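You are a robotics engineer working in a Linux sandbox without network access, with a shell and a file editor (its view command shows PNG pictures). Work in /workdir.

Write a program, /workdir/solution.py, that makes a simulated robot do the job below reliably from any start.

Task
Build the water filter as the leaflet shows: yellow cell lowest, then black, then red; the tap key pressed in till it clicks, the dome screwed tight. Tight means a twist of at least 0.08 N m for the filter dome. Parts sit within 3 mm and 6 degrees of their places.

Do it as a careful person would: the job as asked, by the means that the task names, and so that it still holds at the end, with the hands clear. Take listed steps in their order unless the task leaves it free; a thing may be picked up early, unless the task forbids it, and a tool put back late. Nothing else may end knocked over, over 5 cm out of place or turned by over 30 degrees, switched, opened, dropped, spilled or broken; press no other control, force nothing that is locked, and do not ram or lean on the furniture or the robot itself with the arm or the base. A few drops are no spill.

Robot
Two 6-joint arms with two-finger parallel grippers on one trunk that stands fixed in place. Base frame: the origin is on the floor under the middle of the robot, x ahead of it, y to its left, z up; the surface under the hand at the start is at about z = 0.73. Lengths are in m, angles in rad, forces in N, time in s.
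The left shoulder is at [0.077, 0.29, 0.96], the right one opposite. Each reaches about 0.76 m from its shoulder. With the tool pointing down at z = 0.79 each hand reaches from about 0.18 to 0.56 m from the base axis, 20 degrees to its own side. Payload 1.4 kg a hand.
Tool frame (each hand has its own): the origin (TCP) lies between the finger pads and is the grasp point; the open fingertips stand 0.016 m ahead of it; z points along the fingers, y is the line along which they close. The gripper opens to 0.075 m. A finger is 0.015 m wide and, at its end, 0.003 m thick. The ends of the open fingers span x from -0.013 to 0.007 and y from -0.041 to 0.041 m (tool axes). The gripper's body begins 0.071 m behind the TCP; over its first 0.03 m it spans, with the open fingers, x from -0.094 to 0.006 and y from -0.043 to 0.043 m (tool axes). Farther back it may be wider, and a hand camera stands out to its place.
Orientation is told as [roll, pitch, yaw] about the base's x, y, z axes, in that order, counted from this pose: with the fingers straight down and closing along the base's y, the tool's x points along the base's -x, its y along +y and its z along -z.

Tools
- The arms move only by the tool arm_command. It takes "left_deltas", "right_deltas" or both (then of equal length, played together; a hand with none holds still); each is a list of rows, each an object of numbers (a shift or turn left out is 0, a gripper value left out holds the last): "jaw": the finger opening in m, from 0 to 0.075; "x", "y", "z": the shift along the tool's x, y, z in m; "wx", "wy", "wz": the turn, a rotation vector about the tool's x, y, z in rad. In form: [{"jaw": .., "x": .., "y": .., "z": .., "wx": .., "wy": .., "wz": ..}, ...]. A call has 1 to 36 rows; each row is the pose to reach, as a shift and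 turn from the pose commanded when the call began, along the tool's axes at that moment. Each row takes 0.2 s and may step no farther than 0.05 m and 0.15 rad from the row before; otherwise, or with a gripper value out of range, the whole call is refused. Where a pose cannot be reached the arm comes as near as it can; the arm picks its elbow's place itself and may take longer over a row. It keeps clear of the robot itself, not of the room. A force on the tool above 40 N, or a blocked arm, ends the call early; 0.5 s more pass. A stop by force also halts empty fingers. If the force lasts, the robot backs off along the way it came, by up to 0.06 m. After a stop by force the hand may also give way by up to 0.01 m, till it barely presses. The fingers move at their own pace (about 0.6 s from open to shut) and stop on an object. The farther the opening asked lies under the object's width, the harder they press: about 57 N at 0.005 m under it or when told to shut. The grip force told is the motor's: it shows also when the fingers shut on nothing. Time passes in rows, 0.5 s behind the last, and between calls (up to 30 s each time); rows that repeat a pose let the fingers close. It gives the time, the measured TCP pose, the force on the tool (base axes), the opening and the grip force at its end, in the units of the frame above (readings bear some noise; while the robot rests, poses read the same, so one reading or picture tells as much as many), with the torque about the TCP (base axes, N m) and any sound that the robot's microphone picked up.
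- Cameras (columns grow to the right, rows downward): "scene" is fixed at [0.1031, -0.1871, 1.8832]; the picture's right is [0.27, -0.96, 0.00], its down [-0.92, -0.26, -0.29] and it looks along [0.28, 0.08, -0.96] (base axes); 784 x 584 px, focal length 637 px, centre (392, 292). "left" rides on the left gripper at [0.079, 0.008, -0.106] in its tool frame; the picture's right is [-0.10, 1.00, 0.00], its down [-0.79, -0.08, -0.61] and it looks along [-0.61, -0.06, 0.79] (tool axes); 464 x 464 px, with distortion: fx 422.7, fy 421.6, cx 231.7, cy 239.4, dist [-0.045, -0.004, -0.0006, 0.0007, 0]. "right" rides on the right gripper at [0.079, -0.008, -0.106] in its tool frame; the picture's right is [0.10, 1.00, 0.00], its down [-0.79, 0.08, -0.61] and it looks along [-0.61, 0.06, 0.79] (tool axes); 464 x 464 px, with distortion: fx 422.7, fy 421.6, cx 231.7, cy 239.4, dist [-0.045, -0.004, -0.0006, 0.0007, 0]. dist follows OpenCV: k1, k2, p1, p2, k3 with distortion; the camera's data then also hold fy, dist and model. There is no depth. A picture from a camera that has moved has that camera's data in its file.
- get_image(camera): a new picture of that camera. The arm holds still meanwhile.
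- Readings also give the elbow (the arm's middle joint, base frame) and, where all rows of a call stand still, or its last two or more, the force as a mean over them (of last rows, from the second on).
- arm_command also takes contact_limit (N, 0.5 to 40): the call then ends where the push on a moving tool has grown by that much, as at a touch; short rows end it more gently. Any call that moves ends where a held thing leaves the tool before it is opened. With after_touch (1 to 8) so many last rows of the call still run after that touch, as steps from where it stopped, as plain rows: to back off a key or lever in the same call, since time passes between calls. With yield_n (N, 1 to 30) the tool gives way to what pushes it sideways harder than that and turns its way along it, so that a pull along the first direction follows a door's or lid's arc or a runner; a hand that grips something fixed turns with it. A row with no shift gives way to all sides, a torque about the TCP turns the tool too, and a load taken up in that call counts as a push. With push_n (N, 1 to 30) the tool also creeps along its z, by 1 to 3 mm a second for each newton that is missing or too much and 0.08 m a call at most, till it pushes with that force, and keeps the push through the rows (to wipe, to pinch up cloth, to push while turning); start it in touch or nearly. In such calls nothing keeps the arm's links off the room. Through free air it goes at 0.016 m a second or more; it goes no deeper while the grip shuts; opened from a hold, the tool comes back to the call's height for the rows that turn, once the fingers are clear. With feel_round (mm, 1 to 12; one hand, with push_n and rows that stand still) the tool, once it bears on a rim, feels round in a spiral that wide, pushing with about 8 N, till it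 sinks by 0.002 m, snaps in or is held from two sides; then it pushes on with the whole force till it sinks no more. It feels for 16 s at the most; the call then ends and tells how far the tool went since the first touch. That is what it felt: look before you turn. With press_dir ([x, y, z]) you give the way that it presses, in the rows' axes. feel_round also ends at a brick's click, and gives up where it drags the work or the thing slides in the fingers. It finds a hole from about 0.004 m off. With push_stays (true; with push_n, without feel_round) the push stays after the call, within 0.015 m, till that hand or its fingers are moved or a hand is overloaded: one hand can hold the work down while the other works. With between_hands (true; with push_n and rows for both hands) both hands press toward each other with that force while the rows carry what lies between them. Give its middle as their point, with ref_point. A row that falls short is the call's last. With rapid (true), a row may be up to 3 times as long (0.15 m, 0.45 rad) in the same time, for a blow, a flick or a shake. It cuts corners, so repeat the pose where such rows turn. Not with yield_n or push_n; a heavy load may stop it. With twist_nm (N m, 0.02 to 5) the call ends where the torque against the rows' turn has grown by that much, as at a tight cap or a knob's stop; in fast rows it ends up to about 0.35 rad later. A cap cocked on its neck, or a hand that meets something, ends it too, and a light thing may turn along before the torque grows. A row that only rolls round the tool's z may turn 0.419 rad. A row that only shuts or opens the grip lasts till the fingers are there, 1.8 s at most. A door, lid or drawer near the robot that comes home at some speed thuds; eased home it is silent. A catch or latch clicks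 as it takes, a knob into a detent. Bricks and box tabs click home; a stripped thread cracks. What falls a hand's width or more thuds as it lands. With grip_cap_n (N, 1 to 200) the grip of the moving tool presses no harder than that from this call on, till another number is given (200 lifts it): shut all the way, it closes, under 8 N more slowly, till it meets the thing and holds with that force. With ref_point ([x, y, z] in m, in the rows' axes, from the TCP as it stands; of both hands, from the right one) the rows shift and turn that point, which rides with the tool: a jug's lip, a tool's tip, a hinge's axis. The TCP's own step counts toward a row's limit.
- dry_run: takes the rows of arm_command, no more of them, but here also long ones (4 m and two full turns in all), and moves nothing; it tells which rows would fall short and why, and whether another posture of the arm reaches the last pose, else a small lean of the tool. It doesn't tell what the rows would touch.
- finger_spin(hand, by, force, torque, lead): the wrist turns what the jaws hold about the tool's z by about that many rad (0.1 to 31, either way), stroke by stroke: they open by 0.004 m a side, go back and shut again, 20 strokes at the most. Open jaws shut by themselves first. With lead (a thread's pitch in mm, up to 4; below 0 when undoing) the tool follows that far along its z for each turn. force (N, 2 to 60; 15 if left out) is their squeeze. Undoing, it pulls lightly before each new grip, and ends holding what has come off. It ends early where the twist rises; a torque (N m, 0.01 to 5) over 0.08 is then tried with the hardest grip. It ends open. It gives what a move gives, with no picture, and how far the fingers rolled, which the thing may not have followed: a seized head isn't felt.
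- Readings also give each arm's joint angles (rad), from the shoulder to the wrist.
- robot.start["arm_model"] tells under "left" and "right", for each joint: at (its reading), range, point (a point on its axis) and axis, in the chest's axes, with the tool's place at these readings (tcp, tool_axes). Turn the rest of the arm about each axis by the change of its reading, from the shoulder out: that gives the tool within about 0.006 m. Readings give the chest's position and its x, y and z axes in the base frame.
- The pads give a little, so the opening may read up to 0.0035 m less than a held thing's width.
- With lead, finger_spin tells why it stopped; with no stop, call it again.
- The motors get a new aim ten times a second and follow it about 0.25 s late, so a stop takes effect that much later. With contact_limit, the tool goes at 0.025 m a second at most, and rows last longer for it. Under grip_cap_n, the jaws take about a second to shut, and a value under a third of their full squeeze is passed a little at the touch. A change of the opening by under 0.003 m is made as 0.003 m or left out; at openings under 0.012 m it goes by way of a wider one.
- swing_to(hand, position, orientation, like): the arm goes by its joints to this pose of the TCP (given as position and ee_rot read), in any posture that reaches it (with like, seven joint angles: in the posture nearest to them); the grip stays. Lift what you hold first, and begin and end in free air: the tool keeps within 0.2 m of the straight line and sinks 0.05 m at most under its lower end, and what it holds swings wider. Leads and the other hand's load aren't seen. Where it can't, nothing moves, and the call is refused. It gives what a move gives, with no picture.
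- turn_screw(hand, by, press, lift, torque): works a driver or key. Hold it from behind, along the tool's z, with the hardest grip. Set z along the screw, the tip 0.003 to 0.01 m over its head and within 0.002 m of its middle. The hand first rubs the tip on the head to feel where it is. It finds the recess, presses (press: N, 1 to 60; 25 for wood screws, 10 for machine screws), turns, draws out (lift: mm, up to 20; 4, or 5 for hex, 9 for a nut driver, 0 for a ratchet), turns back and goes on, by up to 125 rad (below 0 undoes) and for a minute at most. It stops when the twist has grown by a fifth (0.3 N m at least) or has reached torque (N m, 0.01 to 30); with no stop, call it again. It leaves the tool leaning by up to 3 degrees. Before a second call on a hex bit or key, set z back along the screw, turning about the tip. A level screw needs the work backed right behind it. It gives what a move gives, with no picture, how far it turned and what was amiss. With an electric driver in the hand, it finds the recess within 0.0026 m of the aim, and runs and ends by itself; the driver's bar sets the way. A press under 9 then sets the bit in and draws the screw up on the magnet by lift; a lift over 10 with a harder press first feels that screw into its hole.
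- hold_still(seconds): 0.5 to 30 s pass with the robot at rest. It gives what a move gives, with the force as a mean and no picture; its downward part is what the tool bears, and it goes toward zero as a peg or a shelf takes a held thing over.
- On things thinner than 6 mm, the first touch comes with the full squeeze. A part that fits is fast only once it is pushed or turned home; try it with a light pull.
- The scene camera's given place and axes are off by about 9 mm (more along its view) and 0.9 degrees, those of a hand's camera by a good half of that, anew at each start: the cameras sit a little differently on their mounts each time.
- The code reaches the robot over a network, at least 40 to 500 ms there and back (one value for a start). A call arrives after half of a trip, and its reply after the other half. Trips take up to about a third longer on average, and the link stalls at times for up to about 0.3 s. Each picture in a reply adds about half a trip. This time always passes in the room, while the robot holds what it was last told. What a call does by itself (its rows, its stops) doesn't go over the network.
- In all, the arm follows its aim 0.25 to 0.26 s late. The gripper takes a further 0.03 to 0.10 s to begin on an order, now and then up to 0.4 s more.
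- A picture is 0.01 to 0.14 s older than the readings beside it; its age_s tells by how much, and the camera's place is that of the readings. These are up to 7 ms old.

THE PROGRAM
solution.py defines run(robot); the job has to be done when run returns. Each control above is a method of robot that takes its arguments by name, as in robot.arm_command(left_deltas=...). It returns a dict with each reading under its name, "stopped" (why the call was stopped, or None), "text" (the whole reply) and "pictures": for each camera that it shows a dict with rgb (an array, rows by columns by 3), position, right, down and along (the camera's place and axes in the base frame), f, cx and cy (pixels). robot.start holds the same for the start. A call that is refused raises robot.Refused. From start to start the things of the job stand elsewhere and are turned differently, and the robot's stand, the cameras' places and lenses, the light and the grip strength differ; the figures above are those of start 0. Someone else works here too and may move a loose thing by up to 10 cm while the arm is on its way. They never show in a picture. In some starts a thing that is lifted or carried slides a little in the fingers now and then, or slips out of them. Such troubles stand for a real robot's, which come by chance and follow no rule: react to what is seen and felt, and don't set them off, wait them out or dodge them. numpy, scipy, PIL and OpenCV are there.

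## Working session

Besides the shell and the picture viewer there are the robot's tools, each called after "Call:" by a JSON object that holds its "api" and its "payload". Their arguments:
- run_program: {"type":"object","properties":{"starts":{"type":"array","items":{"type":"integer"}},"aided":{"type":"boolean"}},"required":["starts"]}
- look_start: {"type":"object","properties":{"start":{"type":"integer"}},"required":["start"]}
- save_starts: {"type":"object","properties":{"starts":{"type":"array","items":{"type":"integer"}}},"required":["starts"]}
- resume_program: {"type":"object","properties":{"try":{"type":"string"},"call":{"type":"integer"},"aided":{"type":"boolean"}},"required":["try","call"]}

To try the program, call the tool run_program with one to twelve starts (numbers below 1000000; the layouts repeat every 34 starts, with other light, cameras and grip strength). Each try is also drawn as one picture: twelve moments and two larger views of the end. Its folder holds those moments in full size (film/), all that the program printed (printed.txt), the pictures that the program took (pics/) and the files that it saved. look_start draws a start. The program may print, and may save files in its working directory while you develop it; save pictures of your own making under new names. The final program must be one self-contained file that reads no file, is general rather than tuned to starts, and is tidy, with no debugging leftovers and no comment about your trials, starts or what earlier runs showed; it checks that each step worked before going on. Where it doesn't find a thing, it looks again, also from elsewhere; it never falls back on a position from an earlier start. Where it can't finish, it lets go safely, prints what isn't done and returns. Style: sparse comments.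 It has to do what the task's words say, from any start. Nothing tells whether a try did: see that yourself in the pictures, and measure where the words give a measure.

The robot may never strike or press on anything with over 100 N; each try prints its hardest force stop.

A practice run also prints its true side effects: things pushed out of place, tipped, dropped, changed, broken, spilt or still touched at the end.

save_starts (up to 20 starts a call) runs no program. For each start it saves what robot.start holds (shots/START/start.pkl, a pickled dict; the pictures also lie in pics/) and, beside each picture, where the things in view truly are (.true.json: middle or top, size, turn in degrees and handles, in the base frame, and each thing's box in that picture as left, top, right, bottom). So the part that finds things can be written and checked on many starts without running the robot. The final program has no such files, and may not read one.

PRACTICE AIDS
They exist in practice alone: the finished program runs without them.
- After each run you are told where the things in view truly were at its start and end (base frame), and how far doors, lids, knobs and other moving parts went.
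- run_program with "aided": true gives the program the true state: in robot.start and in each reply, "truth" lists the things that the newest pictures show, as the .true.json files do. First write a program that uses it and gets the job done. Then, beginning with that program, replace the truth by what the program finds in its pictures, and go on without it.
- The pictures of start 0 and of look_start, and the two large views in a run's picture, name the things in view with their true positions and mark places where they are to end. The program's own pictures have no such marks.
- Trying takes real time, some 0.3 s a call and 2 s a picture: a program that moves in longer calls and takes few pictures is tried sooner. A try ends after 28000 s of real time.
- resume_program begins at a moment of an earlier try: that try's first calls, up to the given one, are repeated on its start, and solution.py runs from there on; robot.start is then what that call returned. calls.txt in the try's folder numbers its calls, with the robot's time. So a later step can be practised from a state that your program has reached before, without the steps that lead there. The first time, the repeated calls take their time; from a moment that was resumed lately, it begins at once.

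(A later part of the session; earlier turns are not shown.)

View /workdir/tmp/s.png

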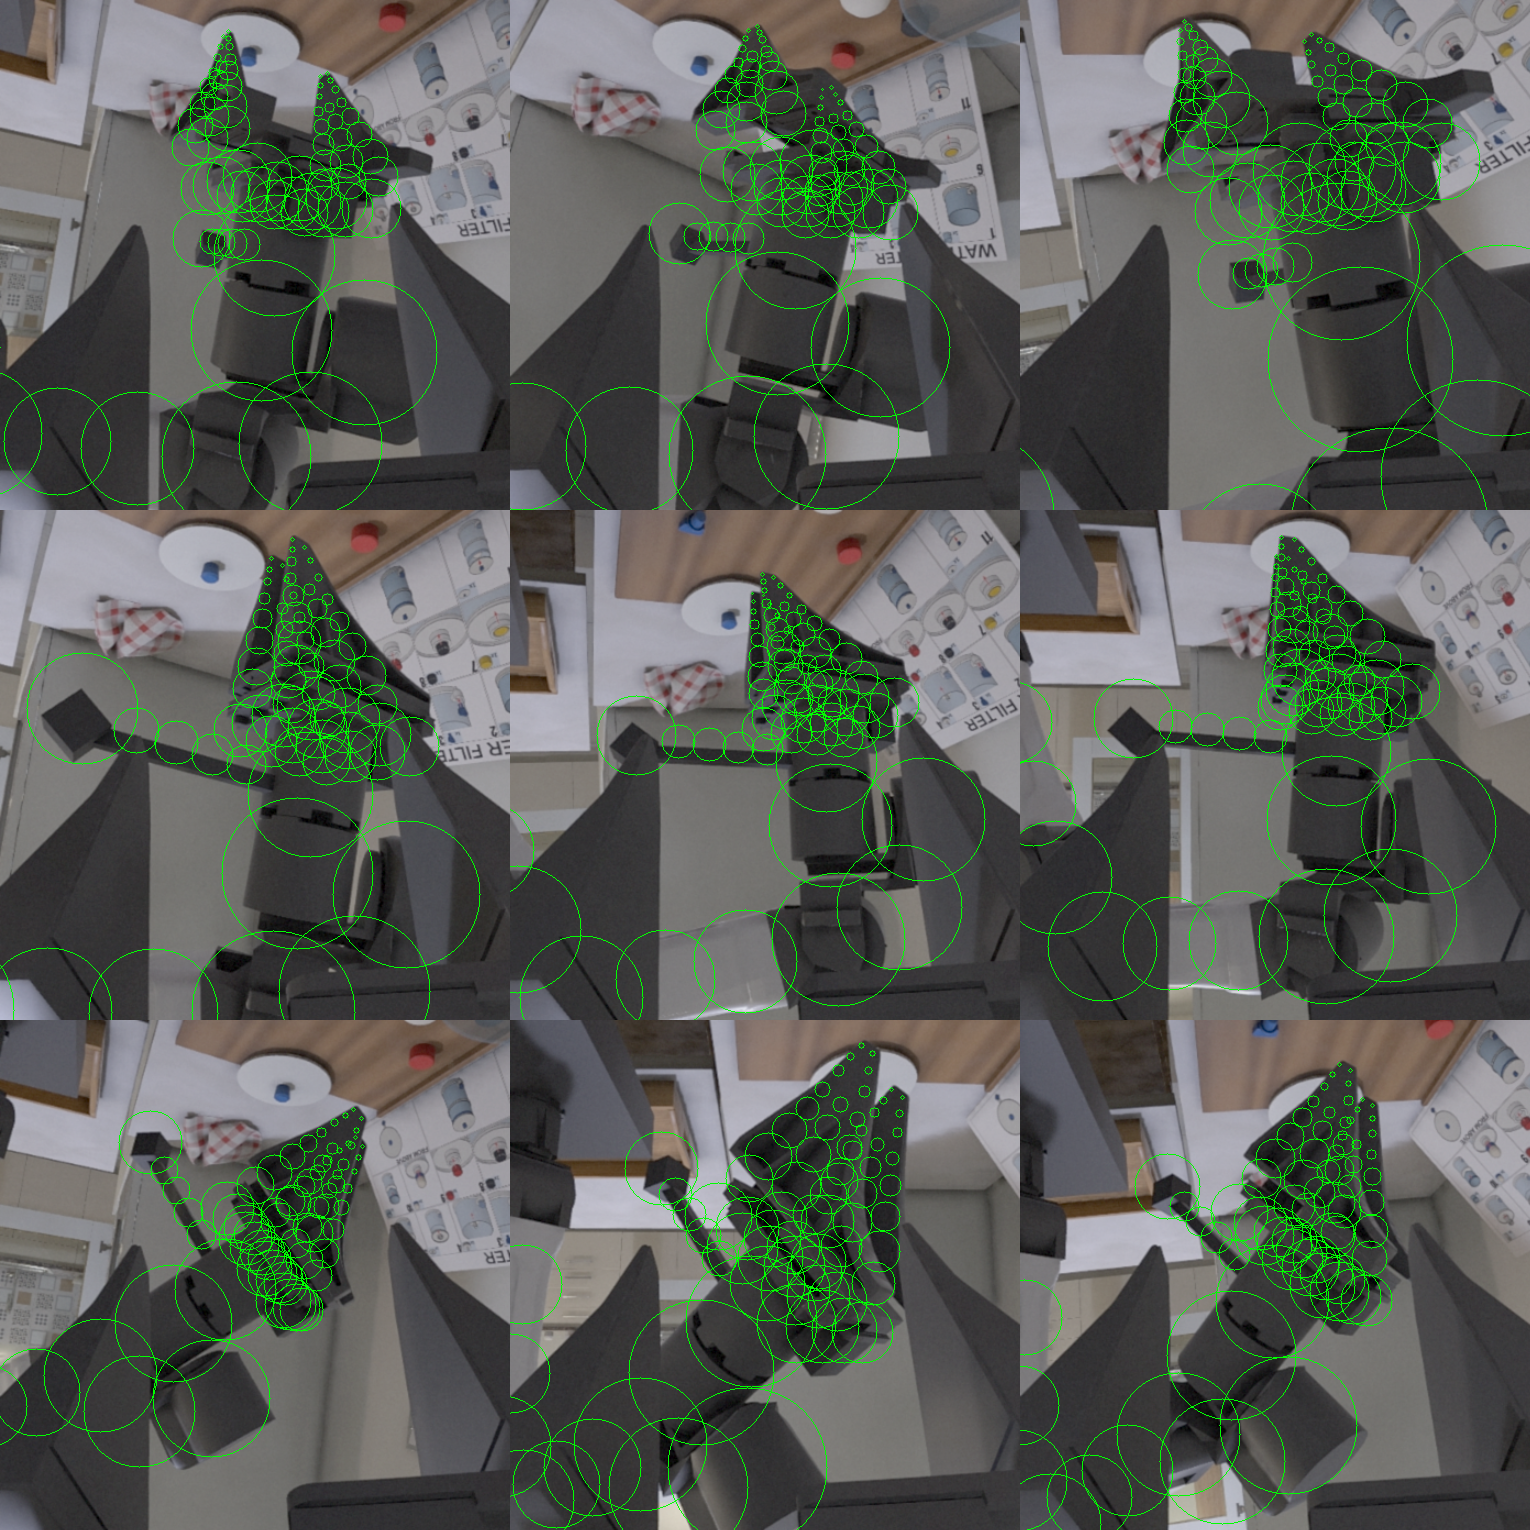

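```bash
cd /workdir && wc -l dev/*.py && cat dev/p1.py
```

```text
  137 dev/base0.py
    4 dev/build.py
   20 dev/e1.py
   25 dev/e2.py
   22 dev/e3.py
   20 dev/errm.py
   19 dev/fake.py
  113 dev/geo.py
   43 dev/lib.py
   31 dev/off.py
  207 dev/p1.py
  395 dev/p2.py
  242 dev/p3.py
  243 dev/p4.py
   88 dev/p5.py
   16 dev/sheet.py
   40 dev/spy.py
   21 dev/x1.py
 1686 total
"""Builds the water filter from its loose parts with two arms, guided by the cameras.

The arms' readings are off by millimetres and degrees, so the program calibrates both arms
against the parts it sees, and measures each held part and its seat again before joining them.
Lengths are in metres and poses are 4x4 matrices; the tables of shapes are in millimetres.
"""
import itertools
import math

import cv2
import numpy as np
from scipy.sparse.csgraph import dijkstra
from scipy.spatial.distance import cdist
from scipy.spatial.transform import Rotation

MM = 1e-3
X, Y, Z = np.eye(3)
BOARD, TABLE = 0.742, 0.730
FINGERS_DOWN = np.diag([-1.0, 1.0, -1.0])
WIDE = 0.075


class Failed(Exception):
    """A step did not work."""


# ---------------------------------------------------------------- poses

def norm(v):
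    return np.linalg.norm(v, axis=-1)


def unit(v):
    return v / (norm(v)[..., None] + 1e-12)


def skew(v):
    return np.array([[0, -v[2], v[1]], [v[2], 0, -v[0]], [-v[1], v[0], 0]])


def turn(w):
    return cv2.Rodrigues(np.asarray(w, float))[0]


def turn_of(R):
    return Rotation.from_matrix(R).as_rotvec()


def turn_onto(a, b):
    """The least turn that takes the direction a to the direction b."""
    axis = np.cross(a, b)
    return turn(unit(axis if norm(axis) > 1e-9 else np.cross(a, X + 0.3 * Y)) * math.atan2(norm(axis), a @ b))


def pose(p=(0, 0, 0), R=np.eye(3)):
    T = np.eye(4)
    T[:3, :3], T[:3, 3] = R, p
    return T


def inverse(T):
    return pose(-T[:3, :3].T @ T[:3, 3], T[:3, :3].T)


def apply(T, points):
    return points @ T[:3, :3].T + T[:3, 3]


def shifted(T, shift):
    return pose(T[:3, 3] + shift, T[:3, :3])


def nudged(T, d):
    return pose(T[:3, 3] + d[:3], turn(d[3:]) @ T[:3, :3])


def gap(A, B):
    """The shift and turn that take pose B to pose A."""
    return np.r_[A[:3, 3] - B[:3, 3], turn_of(A[:3, :3] @ B[:3, :3].T)]


def lever(r):
    """Carries a small shift and turn over to a point that lies r farther on."""
    L = np.eye(6)
    L[:3, 3:] = -skew(r)
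    return L


def both(R):
    return np.kron(np.eye(2), R)


def aim(yaw, pitch):
    """A tool orientation with the fingers leaning by pitch from straight down towards yaw."""
    return turn(Z * yaw) @ turn(-Y * pitch) @ FINGERS_DOWN


def tilt_of(T):
    return math.acos(np.clip(T[2, 2], -1, 1))


# ---------------------------------------------------------------- the arm as it truly is

class Linkage:
    """One arm's kinematics, with the errors between its readings and its true pose."""

    NEUTRAL = np.array([0, 0, math.pi / 2, math.pi / 2, math.pi / 2, 0])
    LOW = np.array([-2.58, -1.53, 0.33, -1.53, 0.04, -2.05])
    HIGH = np.array([3.0, 2.05, 3.05, 1.53, 3.1, 2.05])
    FLEX = np.array([0, 0.8, 0.1, 8.9, 19.8, 0]) * 1e-3
    LASH = np.array([-2.3, -0.3, 0, -0.1, -0.9, -0.5]) * 1e-3
    # joint offsets, shift and tilt of the shoulder, shift and turn of the camera, extra flex
    USUAL = np.r_[-4, -2, 0, -10, -15, 0, 0, 0, 0, 0, -12, 0, np.zeros(12)] * 1e-3
    SPREAD = np.r_[7, 13, 10, 38, 24, 30, 8, 4, 4, 4, 8, 3, 4.5, 4.5, 4.5, 8, 8, 8,
                   0.01, 0.3, 0.3, 2, 4, 0.01] * 1e-3

    def __init__(self, side):
        self.side = side
        s = self.sign = 1 if side == "left" else -1
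        self.axes = np.array([-s * Z, Y, Y, Y, s * X, s * Z])
        self.pivots = np.array([[0.06, 0, 0.919], [0.08, 0, 0.96], [0.08, 0, 1.224], [0.325, 0, 1.284],
                                [0.3645, 0, 1.21], [0.325, 0, 1.1746]]) + 0.3 * s * Y
        self.rest = pose([0.281, 0.3 * s, 1.0437], FINGERS_DOWN)
        self.twists = np.zeros((6, 4, 4))
        for twist, axis, pivot in zip(self.twists, self.axes, self.pivots):
            twist[:3, :3], twist[:3, 3] = skew(axis), -np.cross(axis, pivot)
        self.camera_rest = pose([0.0792, 0.0077 * s, -0.1073],
                                turn(Z * s * 0.0977) @ turn(-Y * 0.659) @ turn(Z * math.pi / 2))
        self.errors = self.USUAL.copy()

    def links(self, q):
        angle = (q - self.NEUTRAL)[..., None, None]
        T = np.eye(4) + np.sin(angle) * self.twists + (1 - np.cos(angle)) * (self.twists @ self.twists)
        for i in range(1, 6):
            T[..., i, :, :] = T[..., i - 1, :, :] @ T[..., i, :, :]
        return T

    def joint_lines(self, links):
        R = links[..., :3, :3]
        return (R @ self.pivots[..., None])[..., 0] + links[..., :3, 3], (R @ self.axes[..., None])[..., 0]

    def nominal(self, q):
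        return self.links(q)[..., 5, :, :] @ self.rest

    def weight(self, q):
        """The torques that the links' weight puts on the joints."""
        links = self.links(q)
        P, A = self.joint_lines(links)
        hand = apply(links[5] @ self.rest, np.array([[-0.044, 0, -0.1562], [-0.039, 0, -0.0912]]))
        centres = np.vstack([(P[1] + P[2]) / 2, (P[2] + P[3]) / 2, P[4], hand])
        borne = np.triu(np.ones((6, 6)))[:, 1:] * [1.3, 0.9, 0.45, 0.4, 0.6] * 9.81
        moment = borne @ centres - borne.sum(1)[:, None] * P
        return A[:, 1] * moment[:, 0] - A[:, 0] * moment[:, 1]

    def slip(self, weight, way):
        return self.errors[:6] + (self.FLEX + self.errors[18:]) * weight + self.LASH * way

    def shoulder(self):
        R = turn(self.errors[9:12])
        return pose(self.errors[6:9] + self.pivots[0] - R @ self.pivots[0], R)

    def mount(self):
        return nudged(self.camera_rest, self.errors[12:18])

    def tool(self, q, way=0):
        return self.shoulder() @ self.nominal(q + self.slip(self.weight(q), way))

    def camera(self, q, way, weight):
        """The camera's true pose and how each of the errors moves it."""
        links = self.shoulder() @ self.links(q + self.slip(weight, way))
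        P, A = self.joint_lines(links)
        tool = links[5] @ self.rest
        T = tool @ self.mount()
        joints = np.vstack([np.cross(A, T[:3, 3] - P).T, A.T])
        return T, np.hstack([joints, lever(T[:3, 3] - P[0]), both(tool[:3, :3]), joints * weight])

    def solve_nominal(self, T):
        x, z = T[:3, 0], T[:3, 2]
        wrist = T[:3, 3] - 0.1663 * z - 0.044 * x - [0.06, 0.3 * self.sign, 0.96]
        azimuth = math.atan2(wrist[1], wrist[0])
        c, s = math.cos(azimuth), math.sin(azimuth)
        lean = math.atan2(c * z[0] + s * z[1], -z[2])
        out = math.hypot(wrist[0], wrist[1]) - 0.02 - 0.074 * math.sin(lean)
        up = wrist[2] + 0.074 * math.cos(lean)
        upper, fore = 0.264, math.hypot(0.245, 0.06)
        bend = (out * out + up * up - upper * upper - fore * fore) / (2 * upper * fore)
        if abs(bend) >= 1:
            return None
        bend = math.acos(bend)
        q2 = math.atan2(out, up) - math.atan2(fore * math.sin(bend), upper + fore * math.cos(bend))
        q3 = bend + math.atan2(0.06, 0.245)
        q5 = math.pi / 2 + self.sign * math.asin(np.clip(c * z[1] - s * z[0], -1, 1))
        ahead = np.array([c * math.cos(lean), s * math.cos(lean), math.sin(lean)])
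        q6 = math.atan2(-ahead @ T[:3, 1], -ahead @ x) * self.sign
        return np.array([-self.sign * azimuth, q2, q3, math.pi - lean - q2 - q3, q5, q6])

    def solve(self, T, margin=0.03):
        """The readings at which the tool truly has the pose T, or None if it is out of reach."""
        q = self.solve_nominal(inverse(self.shoulder()) @ T)
        if q is None:
            return None
        q = q - self.slip(self.weight(q - self.errors[:6]), 0)
        return q if self.leeway(q) > margin else None

    def leeway(self, q):
        return min((q - self.LOW).min(), (self.HIGH - q).min())
```

```bash
cd /workdir && cat dev/p2.py
```

```text
# ---------------------------------------------------------------- shapes

COLOURS = ("white", "glass", "blue", "yellow", "red", "black")


class Shape:
    """A part as upright tubes (colour, inner and outer radius, bottom, top, x, y) and its visible edges.

    rims are circles (radius, height, x), sides are cones (radius and height of both ends, x)
    whose outline shows, lines are chains of corners, and cap is a rounded top (radius, base, height).
    """

    def __init__(self, tubes, rims=(), sides=(), lines=(), cap=()):
        def table(rows, width):
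            return np.array([list(row) + [0] * (width - len(row)) for row in rows], float).reshape(-1, width) * MM

        self.colours = np.array([COLOURS.index(tube[0]) for tube in tubes], int)
        self.tubes = table([tube[1:] for tube in tubes], 6)
        self.opaque = self.tubes[self.colours != COLOURS.index("glass")]
        self.rims, self.sides, self.cap = table(rims, 3), table(sides, 5), np.array(cap) * MM
        self.lines = [(a, b) for chain in lines for a, b in itertools.pairwise(np.array(chain) * MM)]
        ring = np.exp(1j * np.arange(16) * math.pi / 8)
        self.hull = np.array([[x + r * c.real, y + r * c.imag, z] for _, r, low, high, x, y in self.tubes
                              for z in (low, high) for c in ring]).reshape(-1, 3)
        self.height = self.tubes[:, 3].max(initial=0)
        self.radius = norm(self.hull[:, :2]).max(initial=0)
        self.girth = self.tubes[:, 1].max(initial=0)
        self.middle = Z * self.height / 2
        self.round = not self.lines and not self.tubes[:, 4:].any()

    def edges(self, eye, spacing):
        """Points on the edges seen from eye, and the edges' directions there."""
        points, ways = [], []

        def line(a, b):
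            n = int(np.clip(norm(np.cross(b - a, unit(a - eye))) / spacing, 1, 30))
            points.append(a + (b - a) * (np.arange(n)[:, None] + 0.5) / n)
            ways.append(np.tile(unit(b - a), (n, 1)))

        for r, z, x in self.rims:
            n = int(np.clip(2 * math.pi * r / spacing, 12, 110))
            c = np.exp(2j * math.pi * np.arange(n) / n)
            points.append(np.c_[x + r * c.real, r * c.imag, np.full(n, z)])
            ways.append(np.c_[-c.imag, c.real, np.zeros(n)])
        for r0, z0, r1, z1, x in self.sides:
            level = complex(eye[0] - x, eye[1])
            cos = (r0 + (r1 - r0) * (eye[2] - z0) / (z1 - z0)) / (abs(level) + 1e-9)
            for sign in (-1, 1) if abs(cos) < 0.97 else ():
                c = level / abs(level) * complex(cos, sign * math.sqrt(1 - cos * cos))
                line(np.array([x + r0 * c.real, r0 * c.imag, z0]), np.array([x + r1 * c.real, r1 * c.imag, z1]))
        for a, b in self.lines:
            line(a, b)
        if len(self.cap):
            r, z, h = self.cap
            scale = np.array([r, r, h])
            e = (eye - Z * z) / scale
            c = np.exp(2j * math.pi * np.linspace(0, 1, int(np.clip(2 * math.pi * r / spacing, 12, 110)), False))
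            u, v = turn_onto(Z, unit(e))[:, :2].T
            circle = e / (e @ e) + math.sqrt(max(1 - 1 / (e @ e), 0)) * (np.outer(c.real, u) + np.outer(c.imag, v))
            points.append((circle * scale + Z * z)[circle[:, 2] > 0])
            ways.append(unit(np.cross(e, circle) * scale)[circle[:, 2] > 0])
        return np.vstack(points), np.vstack(ways)

    def distance(self, points):
        inner, outer, low, high, x, y = self.tubes.T
        r = np.hypot(points[..., :1] - x, points[..., 1:2] - y)
        across = np.maximum(r - outer, np.where(inner > 0, inner - r, -1))
        along = np.maximum(points[..., 2:] - high, low - points[..., 2:])
        return np.where((across > 0) & (along > 0), np.hypot(across, along), np.maximum(across, along)).min(-1)


def entries(tubes, eye, rays, shrink=0.0):
    """At which multiple of each ray it first enters each tube; infinite for a miss."""
    inner, outer, low, high, x, y = tubes.T
    dx, dy, dz = rays.T[..., None] + 1e-12
    flat = dx * dx + dy * dy
    nearest = ((x - eye[0]) * dx + (y - eye[1]) * dy) / flat
    passing = (x - eye[0]) ** 2 + (y - eye[1]) ** 2 - nearest * nearest * flat
    within = np.sqrt(np.maximum((outer - shrink) ** 2 - passing, 0) / flat)
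    hollow = np.sqrt(np.maximum(np.where(inner > 0, inner + shrink, 0) ** 2 - passing, 0) / flat)
    a, b = (low + shrink - eye[2]) / dz, (high - shrink - eye[2]) / dz
    first = np.maximum(np.maximum(np.minimum(a, b), nearest - within), 0)
    first = np.where(abs(first - nearest) < hollow, nearest + hollow, first)
    return np.where(first < np.minimum(np.maximum(a, b), nearest + within), first, np.inf)


def cell(colour):
    return Shape([(colour, 0, 16.5, 0, 20)], [(16.4, 18.7), (16.4, 1.3)], [(16.4, 2, 16.4, 18)])


def paddle(x):
    half = [(11.7, 20.5), (14.8, 35.5), (14.2, 38.4), (11.5, 39.8)]
    return [(x, -y, z) for y, z in half] + [(x, y, z) for y, z in half[::-1]]


TAP = np.array([-0.1, 0, 0.0575])
SHAPES = {
    "tank": Shape(
        [("white", 0, 74, 0, 18), ("white", 0, 70, 18, 22), ("glass", 66.5, 70, 22, 125),
         ("white", 7.05, 12.1, 36, 57.5, -100), ("white", 0, 7, 36, 50, -82), ("white", 0, 7, 36, 50, -73)],
        [(74.2, 0.5), (74.2, 18), (70, 22), (28.5, 25), (70, 125), (66.5, 124.6),
         (7.05, 57.4, -100), (12.1, 57, -100), (12.1, 36.3, -100)],
        [(70, 25, 70, 122), (12.1, 38, 12.1, 55, -100)]),
    "key": Shape(
        [("blue", 0, 6.6, 0, 16), ("blue", 0, 10.5, 16, 20), ("blue", 0, 4, 30, 39, 0, -10.8),
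         ("blue", 0, 4, 30, 39, 0, 10.8)] + [("blue", 0, 4, 20, 40, 0, y) for y in (-8, -4, 0, 4, 8)],
        [(6.4, 0.3), (10.5, 16.2), (10.5, 19.8)], [(6.6, 1, 6.6, 15)], [paddle(-3.8), paddle(3.8)]),
    "case": Shape(
        [("white", 0, 27.3, 0, 21), ("white", 0, 7, 21, 47)],
        [(27.3, 20.7), (27.3, 1.2), (7, 46)], [(7, 23, 7, 44), (27.3, 3, 27.3, 19)]),
    "deck": Shape(
        [("white", 21, 66, 0, 8), ("white", 21, 75.2, 8, 12.8), ("white", 71.1, 75.2, 8, 20.5),
         ("white", 21, 25, 8, 26.5)],
        [(75.2, 20.7), (71.1, 19), (75.2, 8), (71.2, 12.8), (25, 12.9), (21, 26.1), (25, 26.4)]),
    "sleeve": Shape(
        [("white", 17.3, 24.6, 52.4, 65), ("glass", 17.3, 20.6, 0, 52.4)],
        [(24.6, 64.9), (24.6, 52.4), (17.3, 63.5), (20.8, 2.7)], [(20.6, 4, 20.6, 50), (24.6, 54, 24.6, 64)]),
    "yellow": cell("yellow"),
    "black": cell("black"),
    "red": cell("red"),
    "dome": Shape(
        [("blue", 0, 29, 0, 20.7), ("white", 0, 29, 20.7, 38), ("white", 0, 26.3, 38, 46),
         ("white", 0, 19, 46, 53.5), ("white", 0, 10, 53.5, 57.6)],
        [(29, 0.3), (29, 20.7)], [(29, 2, 29, 36)], cap=(29, 37, 22)),
    "ring": Shape(
        [("glass", 66.5, 70, 0, 68), ("blue", 66.5, 70.2, 68, 77.7), ("glass", 66.5, 70, 77.7, 85)],
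        [(70, 1), (69.8, 85), (70.2, 68), (70.2, 77.7)], [(70, 2, 70, 65)]),
    "lid": Shape(
        [("white", 0, 66, 0, 8), ("white", 0, 73.5, 8, 12), ("blue", 0, 10.5, 12, 26), ("blue", 0, 12.5, 26, 38.5)],
        [(73.5, 11.5), (12.9, 35.5)], [(10, 14, 12.9, 34)]),
}
FINGER_OUTLINE = np.array([(-48.9, 2.2, -33.4), (-15.8, 0.1, 3.8), (-5.1, 0.2, 16.3), (5.5, 0.1, 16),
                           (6.2, 2.9, 15.6), (6.1, 7.7, -11.3), (6.9, 24.3, -53)])
FINGER_TIP = [*FINGER_OUTLINE[1:6], (6, 0, -11), (-29, 1, -11), (-24, 7, -11)]
FINGER_ROOT = [(6, 0, -11), (6, 7.7, -11), (-29, 1, -11), (-24, 7, -11), (7, 24.3, -53), (7, 24, -71), (7, 2, -71),
               (-80, 3, -68), (-70, 22, -68)]
RACK = np.array([(10, y, z) for y in (-70, 70) for z in (-67, -90)]) * MM


def on_fingers(corners, opening):
    """Corners of one finger, in millimetres from its pad, on both fingers in the tool's frame."""
    return [(np.array(corners) + Y * opening / MM / 2) * [1, side, 1] for side in (-1, 1)]


# ---------------------------------------------------------------- pictures

def ramp(value, nothing, full):
    return np.clip((value - nothing) / (full - nothing), 0, 1)


def sample(image, pixels):
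    pixels = pixels.astype(np.float32)
    return cv2.remap(image, pixels[..., 0], pixels[..., 1], cv2.INTER_LINEAR)


class Match:
    """Where a shape was found in a picture, how well it fits, and what that says about its pose."""

    def __init__(self, T, edges=0.0, colour=0.0, shown=0.0, evidence=None, doubt=None):
        self.pose, self.edges, self.colour, self.shown = T, edges, colour, shown
        self.evidence, self.doubt = evidence, doubt
        self.quality = (edges + colour) / 2


class Shot:
    """A picture prepared for finding shapes in it, taken by a camera with the pose self.camera."""

    PAD, BINS = 170, 8

    def __init__(self, picture, camera):
        self.camera = camera
        self.focal = np.array([picture["f"], picture.get("fy", picture["f"])])
        self.centre = np.array([picture["cx"], picture["cy"]])
        self.dist = picture.get("dist", np.zeros(5))
        rgb = cv2.GaussianBlur(picture["rgb"].astype(np.float32), (0, 0), 0.8)
        self.size = np.array(rgb.shape[1::-1])
        self.masked = np.zeros(rgb.shape[:2], np.uint8)
        self.screens = []
        light = cv2.GaussianBlur(rgb.mean(2), (0, 0), 2)[..., None] + 12
        mixed = rgb @ np.array([[0.33, 0.33, 0.33], [0.9, 0, -0.9], [-0.45, 0.9, -0.45]], np.float32).T
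        self.slope = [cv2.Sobel(mixed, -1, 1 - i, i) / 8 / light for i in (0, 1)]
        r, g, b = np.moveaxis(np.log(cv2.GaussianBlur(rgb, (0, 0), 0.6) + 3), 2, 0)
        warm, level = r - b, g - np.percentile(g, 80)
        plain = ramp(warm, -0.65, -0.4) * ramp(r - g, 0.6, 0.4)
        self.colours = np.array([
            plain * ramp(warm - 0.15 * level, 0.42, 0.22) * ramp(level, -1.0, -0.6),
            plain * ramp(warm, 0.4, 0.15) * ramp(level, -1.3, -0.9),
            ramp(warm, -0.3, -0.6),
            ramp(g - b, 0.42, 0.65) * ramp(r - g, 0.5, 0.35),
            ramp(r - g, 0.45, 0.7),
            plain * ramp(warm, 0.55, 0.25) * ramp(level, -0.35, -0.75)])
        self.cache = {}

    def pixels(self, points):
        local = (points - self.camera[:3, 3]) @ self.camera[:3, :3]
        x, y = np.moveaxis(local[..., :2] / np.maximum(local[..., 2:], 0.005), -1, 0)
        k1, k2, p1, p2 = self.dist[:4]
        r2 = np.minimum(x * x + y * y, 2)
        radial = 1 + k1 * r2 + k2 * r2 * r2
        bent = [x * radial + 2 * p1 * x * y + p2 * (r2 + 2 * x * x), y * radial + p1 * (r2 + 2 * y * y) + 2 * p2 * x * y]
        return np.stack(bent, -1) * self.focal + self.centre

    def depth(self, points):
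        return (points - self.camera[:3, 3]) @ self.camera[:3, 2]

    def in_picture(self, pixels, border=3):
        return ((pixels > border) & (pixels < self.size - 1 - border)).all(-1)

    def unmasked(self, pixels):
        ok = self.in_picture(pixels)
        ok[ok] = self.masked[pixels[ok, 1].astype(int), pixels[ok, 0].astype(int)] == 0
        return ok

    def mask(self, points, margin):
        outline = cv2.convexHull(np.clip(self.pixels(points), -3000, 3000).astype(np.int32))
        cv2.fillConvexPoly(self.masked, outline, 1)
        cv2.polylines(self.masked, [outline], True, 1, 2 * margin)
        self.cache.clear()

    def mask_fingers(self, tool, opening, own=True):
        for piece in (FINGER_TIP, FINGER_ROOT):
            for corners in on_fingers(piece, opening):
                self.mask(apply(tool, corners * MM), 4)
        if own:
            self.mask(apply(tool, RACK), 4)

    def unscreened(self, points, own):
        """Which points no other part hides."""
        ok, eye = self.depth(points) > 0.02, self.camera[:3, 3]
        for shape, T in self.screens:
            if shape is not own:
                local = (eye - T[:3, 3]) @ T[:3, :3]
                ok &= entries(shape.opaque, local, (points - eye) @ T[:3, :3], 0.3 * MM).min(1) > 1
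        return ok

    def outline(self, shape, T):
        """The shape's edge points that should show, with their pixels and the edges' normals."""
        eye = (self.camera[:3, 3] - T[:3, 3]) @ T[:3, :3]
        spacing = norm(eye - shape.middle) / self.focal[0] * (3 if self.focal[0] > 500 else 5)
        points, ways = shape.edges(eye, spacing)
        free = entries(shape.opaque, eye, points - eye, 0.7 * MM).min(1, initial=np.inf) > 1
        points, ways = apply(T, points[free]), ways[free] @ T[:3, :3].T
        pixels = self.pixels(points)
        along = unit(self.pixels(points + 1e-4 * ways) - pixels)
        return points, pixels, np.c_[-along[:, 1], along[:, 0]], self.unscreened(points, shape)

    def patches(self, shape, T):
        """Pixels on and just around the shape, the colour to look at there, and its weight for or against."""
        eye = (self.camera[:3, 3] - T[:3, 3]) @ T[:3, :3]
        ahead = unit(shape.middle - eye)
        across = turn_onto(Z, ahead)[:, :2]
        flat = ((shape.hull - eye) @ across) / np.maximum((shape.hull - eye) @ ahead, 0.02)[:, None]
        low, high, n = flat.min(0), flat.max(0), 22
        grid = np.stack(np.meshgrid(*np.linspace(low - 0.12 * (high - low), high + 0.12 * (high - low), n).T), -1)
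        rays = ahead + grid.reshape(-1, 2) @ across.T
        hits = entries(shape.tubes, eye, rays)
        hit = np.isfinite(hits.min(1))
        colour = np.where(hit, shape.colours[(hits + (shape.colours == COLOURS.index("glass"))).argmin(1)], -1)
        points = apply(T, eye + rays * np.where(hit, hits.min(1), norm(shape.middle - eye))[:, None])
        pixels, colours, weights = [], [], []
        at, ok = self.pixels(points), self.unscreened(points, shape)
        for c in np.unique(colour[hit]):
            inside = colour == c
            near = cv2.dilate(inside.reshape(n, n).astype(np.uint8), np.ones((5, 5))).ravel() > 0
            around = near & ~hit if c < 2 else near & ~inside
            for chosen, weight in ((inside, 1.0), (around, -0.5 if c < 2 else -1.0)):
                pixels.append(at[chosen & ok])
                colours.append(np.full((chosen & ok).sum(), c))
                weights.append(np.full((chosen & ok).sum(), weight * (0.5 if c == 1 else 1) / max(chosen.sum(), 4)))
        weights = np.concatenate(weights)
        return np.vstack(pixels), np.concatenate(colours), weights / (abs(weights).sum() + 1e-9)

    def maps(self, slack):
        """For each edge direction and colour, how much speaks for it within slack pixels."""
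        if slack not in self.cache:
            gx, gy = self.slope
            xx, yy, xy = (gx * gx).sum(2), (gy * gy).sum(2), (gx * gy).sum(2)
            strength, angle = np.sqrt(xx + yy), np.arctan2(2 * xy, xx - yy)
            kernel = cv2.getStructuringElement(cv2.MORPH_ELLIPSE, (2 * slack - 1,) * 2)
            edges = np.array([
                cv2.GaussianBlur(cv2.dilate(ramp(strength * ramp(np.cos(angle - 2 * math.pi * i / self.BINS), 0.2, 0.85),
                                                 0.012, 0.05), kernel), (0, 0), 0.5 * slack)
                for i in range(self.BINS)])
            edges = edges - 0.5 * np.roll(edges, self.BINS // 2, 0) - 0.25
            colours = [cv2.GaussianBlur(c, (0, 0), 0.6 * slack) - 0.5 for c in self.colours]
            stack = np.concatenate([edges, colours]) * (self.masked == 0)
            self.cache[slack] = np.pad(stack.astype(np.float32), [(0, 0)] + [(self.PAD, self.PAD)] * 2)
        return self.cache[slack]

    def slide(self, shape, T, reach, slack):
        """The best shift of the shape's image within reach pixels, and its score."""
        _, pixels, normals, ok = self.outline(shape, T)
        bins = np.round(np.arctan2(normals[ok, 1], normals[ok, 0]) * self.BINS / math.pi).astype(int) % self.BINS
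        pixels, weights = pixels[ok], np.full(len(bins), 1 / len(ok))
        if len(shape.tubes):
            at, colours, votes = self.patches(shape, T)
            pixels, bins, weights = np.vstack([pixels, at]), np.r_[bins, colours + self.BINS], np.r_[weights, votes]
        step = max(1, round(0.7 * slack))
        reach = math.ceil(min(reach, 76) / step) * step
        shifts = np.arange(-reach, reach + 1, step)
        maps, total = self.maps(slack), np.zeros((len(shifts),) * 2, np.float32)
        ok = self.in_picture(pixels, -80)
        for (u, v), c, w in zip(np.round(pixels[ok]).astype(int) + self.PAD, bins[ok], weights[ok].astype(np.float32)):
            total += w * maps[c, v - reach:v + reach + 1:step, u - reach:u + reach + 1:step]
        row, column = np.unravel_index(total.argmax(), total.shape)
        return np.array([shifts[column], shifts[row]]), total[row, column]

    def sensitivity(self, points, normals, origin):
        """How far each point's image moves along its normal for a small shift and turn about origin."""
        local = (points - self.camera[:3, 3]) @ self.camera[:3, :3]
        g = np.c_[normals, -(normals * local[:, :2]).sum(1) / local[:, 2]] * self.focal[0] / local[:, 2:]
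        g = g @ self.camera[:3, :3].T
        return np.c_[g, np.cross(points - origin, g)]

    def image_doubt(self, shape, T, doubt):
        J = self.sensitivity(np.tile(apply(T, shape.middle), (2, 1)), np.eye(2), T[:3, 3])
        return J, J @ doubt @ J.T + 0.01 * np.eye(2)

    def moved_by(self, shape, T, shift, doubt):
        """The likeliest pose at which the shape's image lies shifted by so many pixels."""
        goal = self.pixels(apply(T, shape.middle)) + shift
        for _ in range(3):
            J, spread = self.image_doubt(shape, T, doubt)
            T = nudged(T, doubt @ J.T @ np.linalg.solve(spread, goal - self.pixels(apply(T, shape.middle))))
        return T

    def nearest_edges(self, pixels, normals, reach):
        """For each point, how far along its normal the likeliest edge lies, and how distinct it is."""
        offsets = np.arange(-reach - 1, reach + 1.1, 0.5)
        gx, gy = (sample(s, pixels[:, None] + offsets[:, None] * normals[:, None]) for s in self.slope)
        nx, ny = normals.T[..., None, None]
        edge = np.maximum(norm(gx * nx + gy * ny) - norm(gx * ny - gy * nx), 0)
        peaks = (edge[:, 1:-1] >= edge[:, :-2]) & (edge[:, 1:-1] > edge[:, 2:])
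        appeal = peaks * np.sqrt(edge[:, 1:-1]) * np.exp(-0.7 * (offsets[1:-1] / reach) ** 2)
        i, j = np.arange(len(pixels)), appeal.argmax(1) + 1
        a, b, c = edge[i, j - 1], edge[i, j], edge[i, j + 1]
        fine = np.clip(0.25 * (a - c) / (a - 2 * b + c - 1e-9), -0.25, 0.25)
        return offsets[j] + fine, ramp(b, 0.008, 0.04) * (appeal.max(1) > 0)

    def polish(self, shape, T, expected, doubt, reaches=(3, 2, 2)):
        """Fits the shape's edges, beginning at the pose T."""
        prior = np.linalg.inv(doubt + 1e-10 * np.eye(6))
        for reach in reaches:
            points, pixels, normals, ok = self.outline(shape, T)
            ok &= self.unmasked(pixels)
            if ok.sum() < 10:
                return Match(T)
            miss, distinct = self.nearest_edges(pixels[ok], normals[ok], reach)
            J = self.sensitivity(points[ok], normals[ok], T[:3, 3])
            step, astray = np.zeros(6), gap(T, expected)
            for scale in (reach, reach / 2, reach / 3, max(reach / 4, 0.5)):
                w = distinct / (1 + ((miss - J @ step) / scale) ** 2) * min(6, 300 / ok.sum())
                H = J.T @ (J * w[:, None])
                step = np.linalg.solve(H + prior, J.T @ (w * miss) - prior @ astray)
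            T, miss = nudged(T, step), miss - J @ step
        edges = colour = (distinct * ramp(abs(miss), 1.8, 0.8)).mean()
        if len(shape.tubes):
            at, colours, votes = self.patches(shape, T)
            seen = self.unmasked(at)
            found = self.colours[colours[seen], at[seen, 1].round().astype(int), at[seen, 0].round().astype(int)]
            colour = votes[seen] @ found / (votes[seen].clip(0).sum() + 1e-3)
        evidence = np.linalg.qr(np.c_[J, -miss] * np.sqrt(w)[:, None], mode="r")[:6]
        return Match(T, edges, colour, ok.mean(), evidence, np.linalg.inv(H + prior))

    def shows(self, colour, pixel, reach, size):
        (u0, v0), (u1, v1) = np.maximum([pixel - reach - size, pixel + reach + size], 0).astype(int)
        return self.colours[colour, v0:v1, u0:u1].sum() > 0.2 * size * size

    def find(self, shape, guesses, doubt, keep=3, allowed=None):
        """The best fit of the shape near any of the guessed poses, each as uncertain as doubt."""
        tried = []
        for T in guesses:
            middle = apply(T, shape.middle)
            if self.depth(middle) < 0.05:
                continue
            size = max(shape.radius, 0.01) * self.focal[0] / self.depth(middle)
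            reach = 3 * math.sqrt(np.linalg.eigvalsh(self.image_doubt(shape, T, doubt)[1])[1]) + 2
            if not self.in_picture(self.pixels(middle), -min(reach + size / 2, 110)):
                continue
            if len(set(shape.colours)) == 1 and not self.shows(shape.colours[0], self.pixels(middle), reach, size):
                continue
            slack = 1 if size < 25 or self.focal[0] > 500 or reach < 6 else 2 if size < 50 or reach < 15 else 4
            tried.append((*self.slide(shape, T, reach, slack), slack, T))
        matches = [Match(None)]
        for shift, _, slack, expected in sorted(tried, key=lambda t: -t[1]):
            T = self.moved_by(shape, expected, shift, doubt)
            if allowed and not allowed(T):
                continue
            T = self.moved_by(shape, T, self.slide(shape, T, 3 * slack, slack)[0], doubt)
            matches.append(self.polish(shape, T, expected, doubt, (2 * slack + 1, slack + 2, 3, 2, 2)))
            if len(matches) > keep:
                break
        return max(matches, key=lambda m: m.quality * min(1, 0.4 + m.shown))
```

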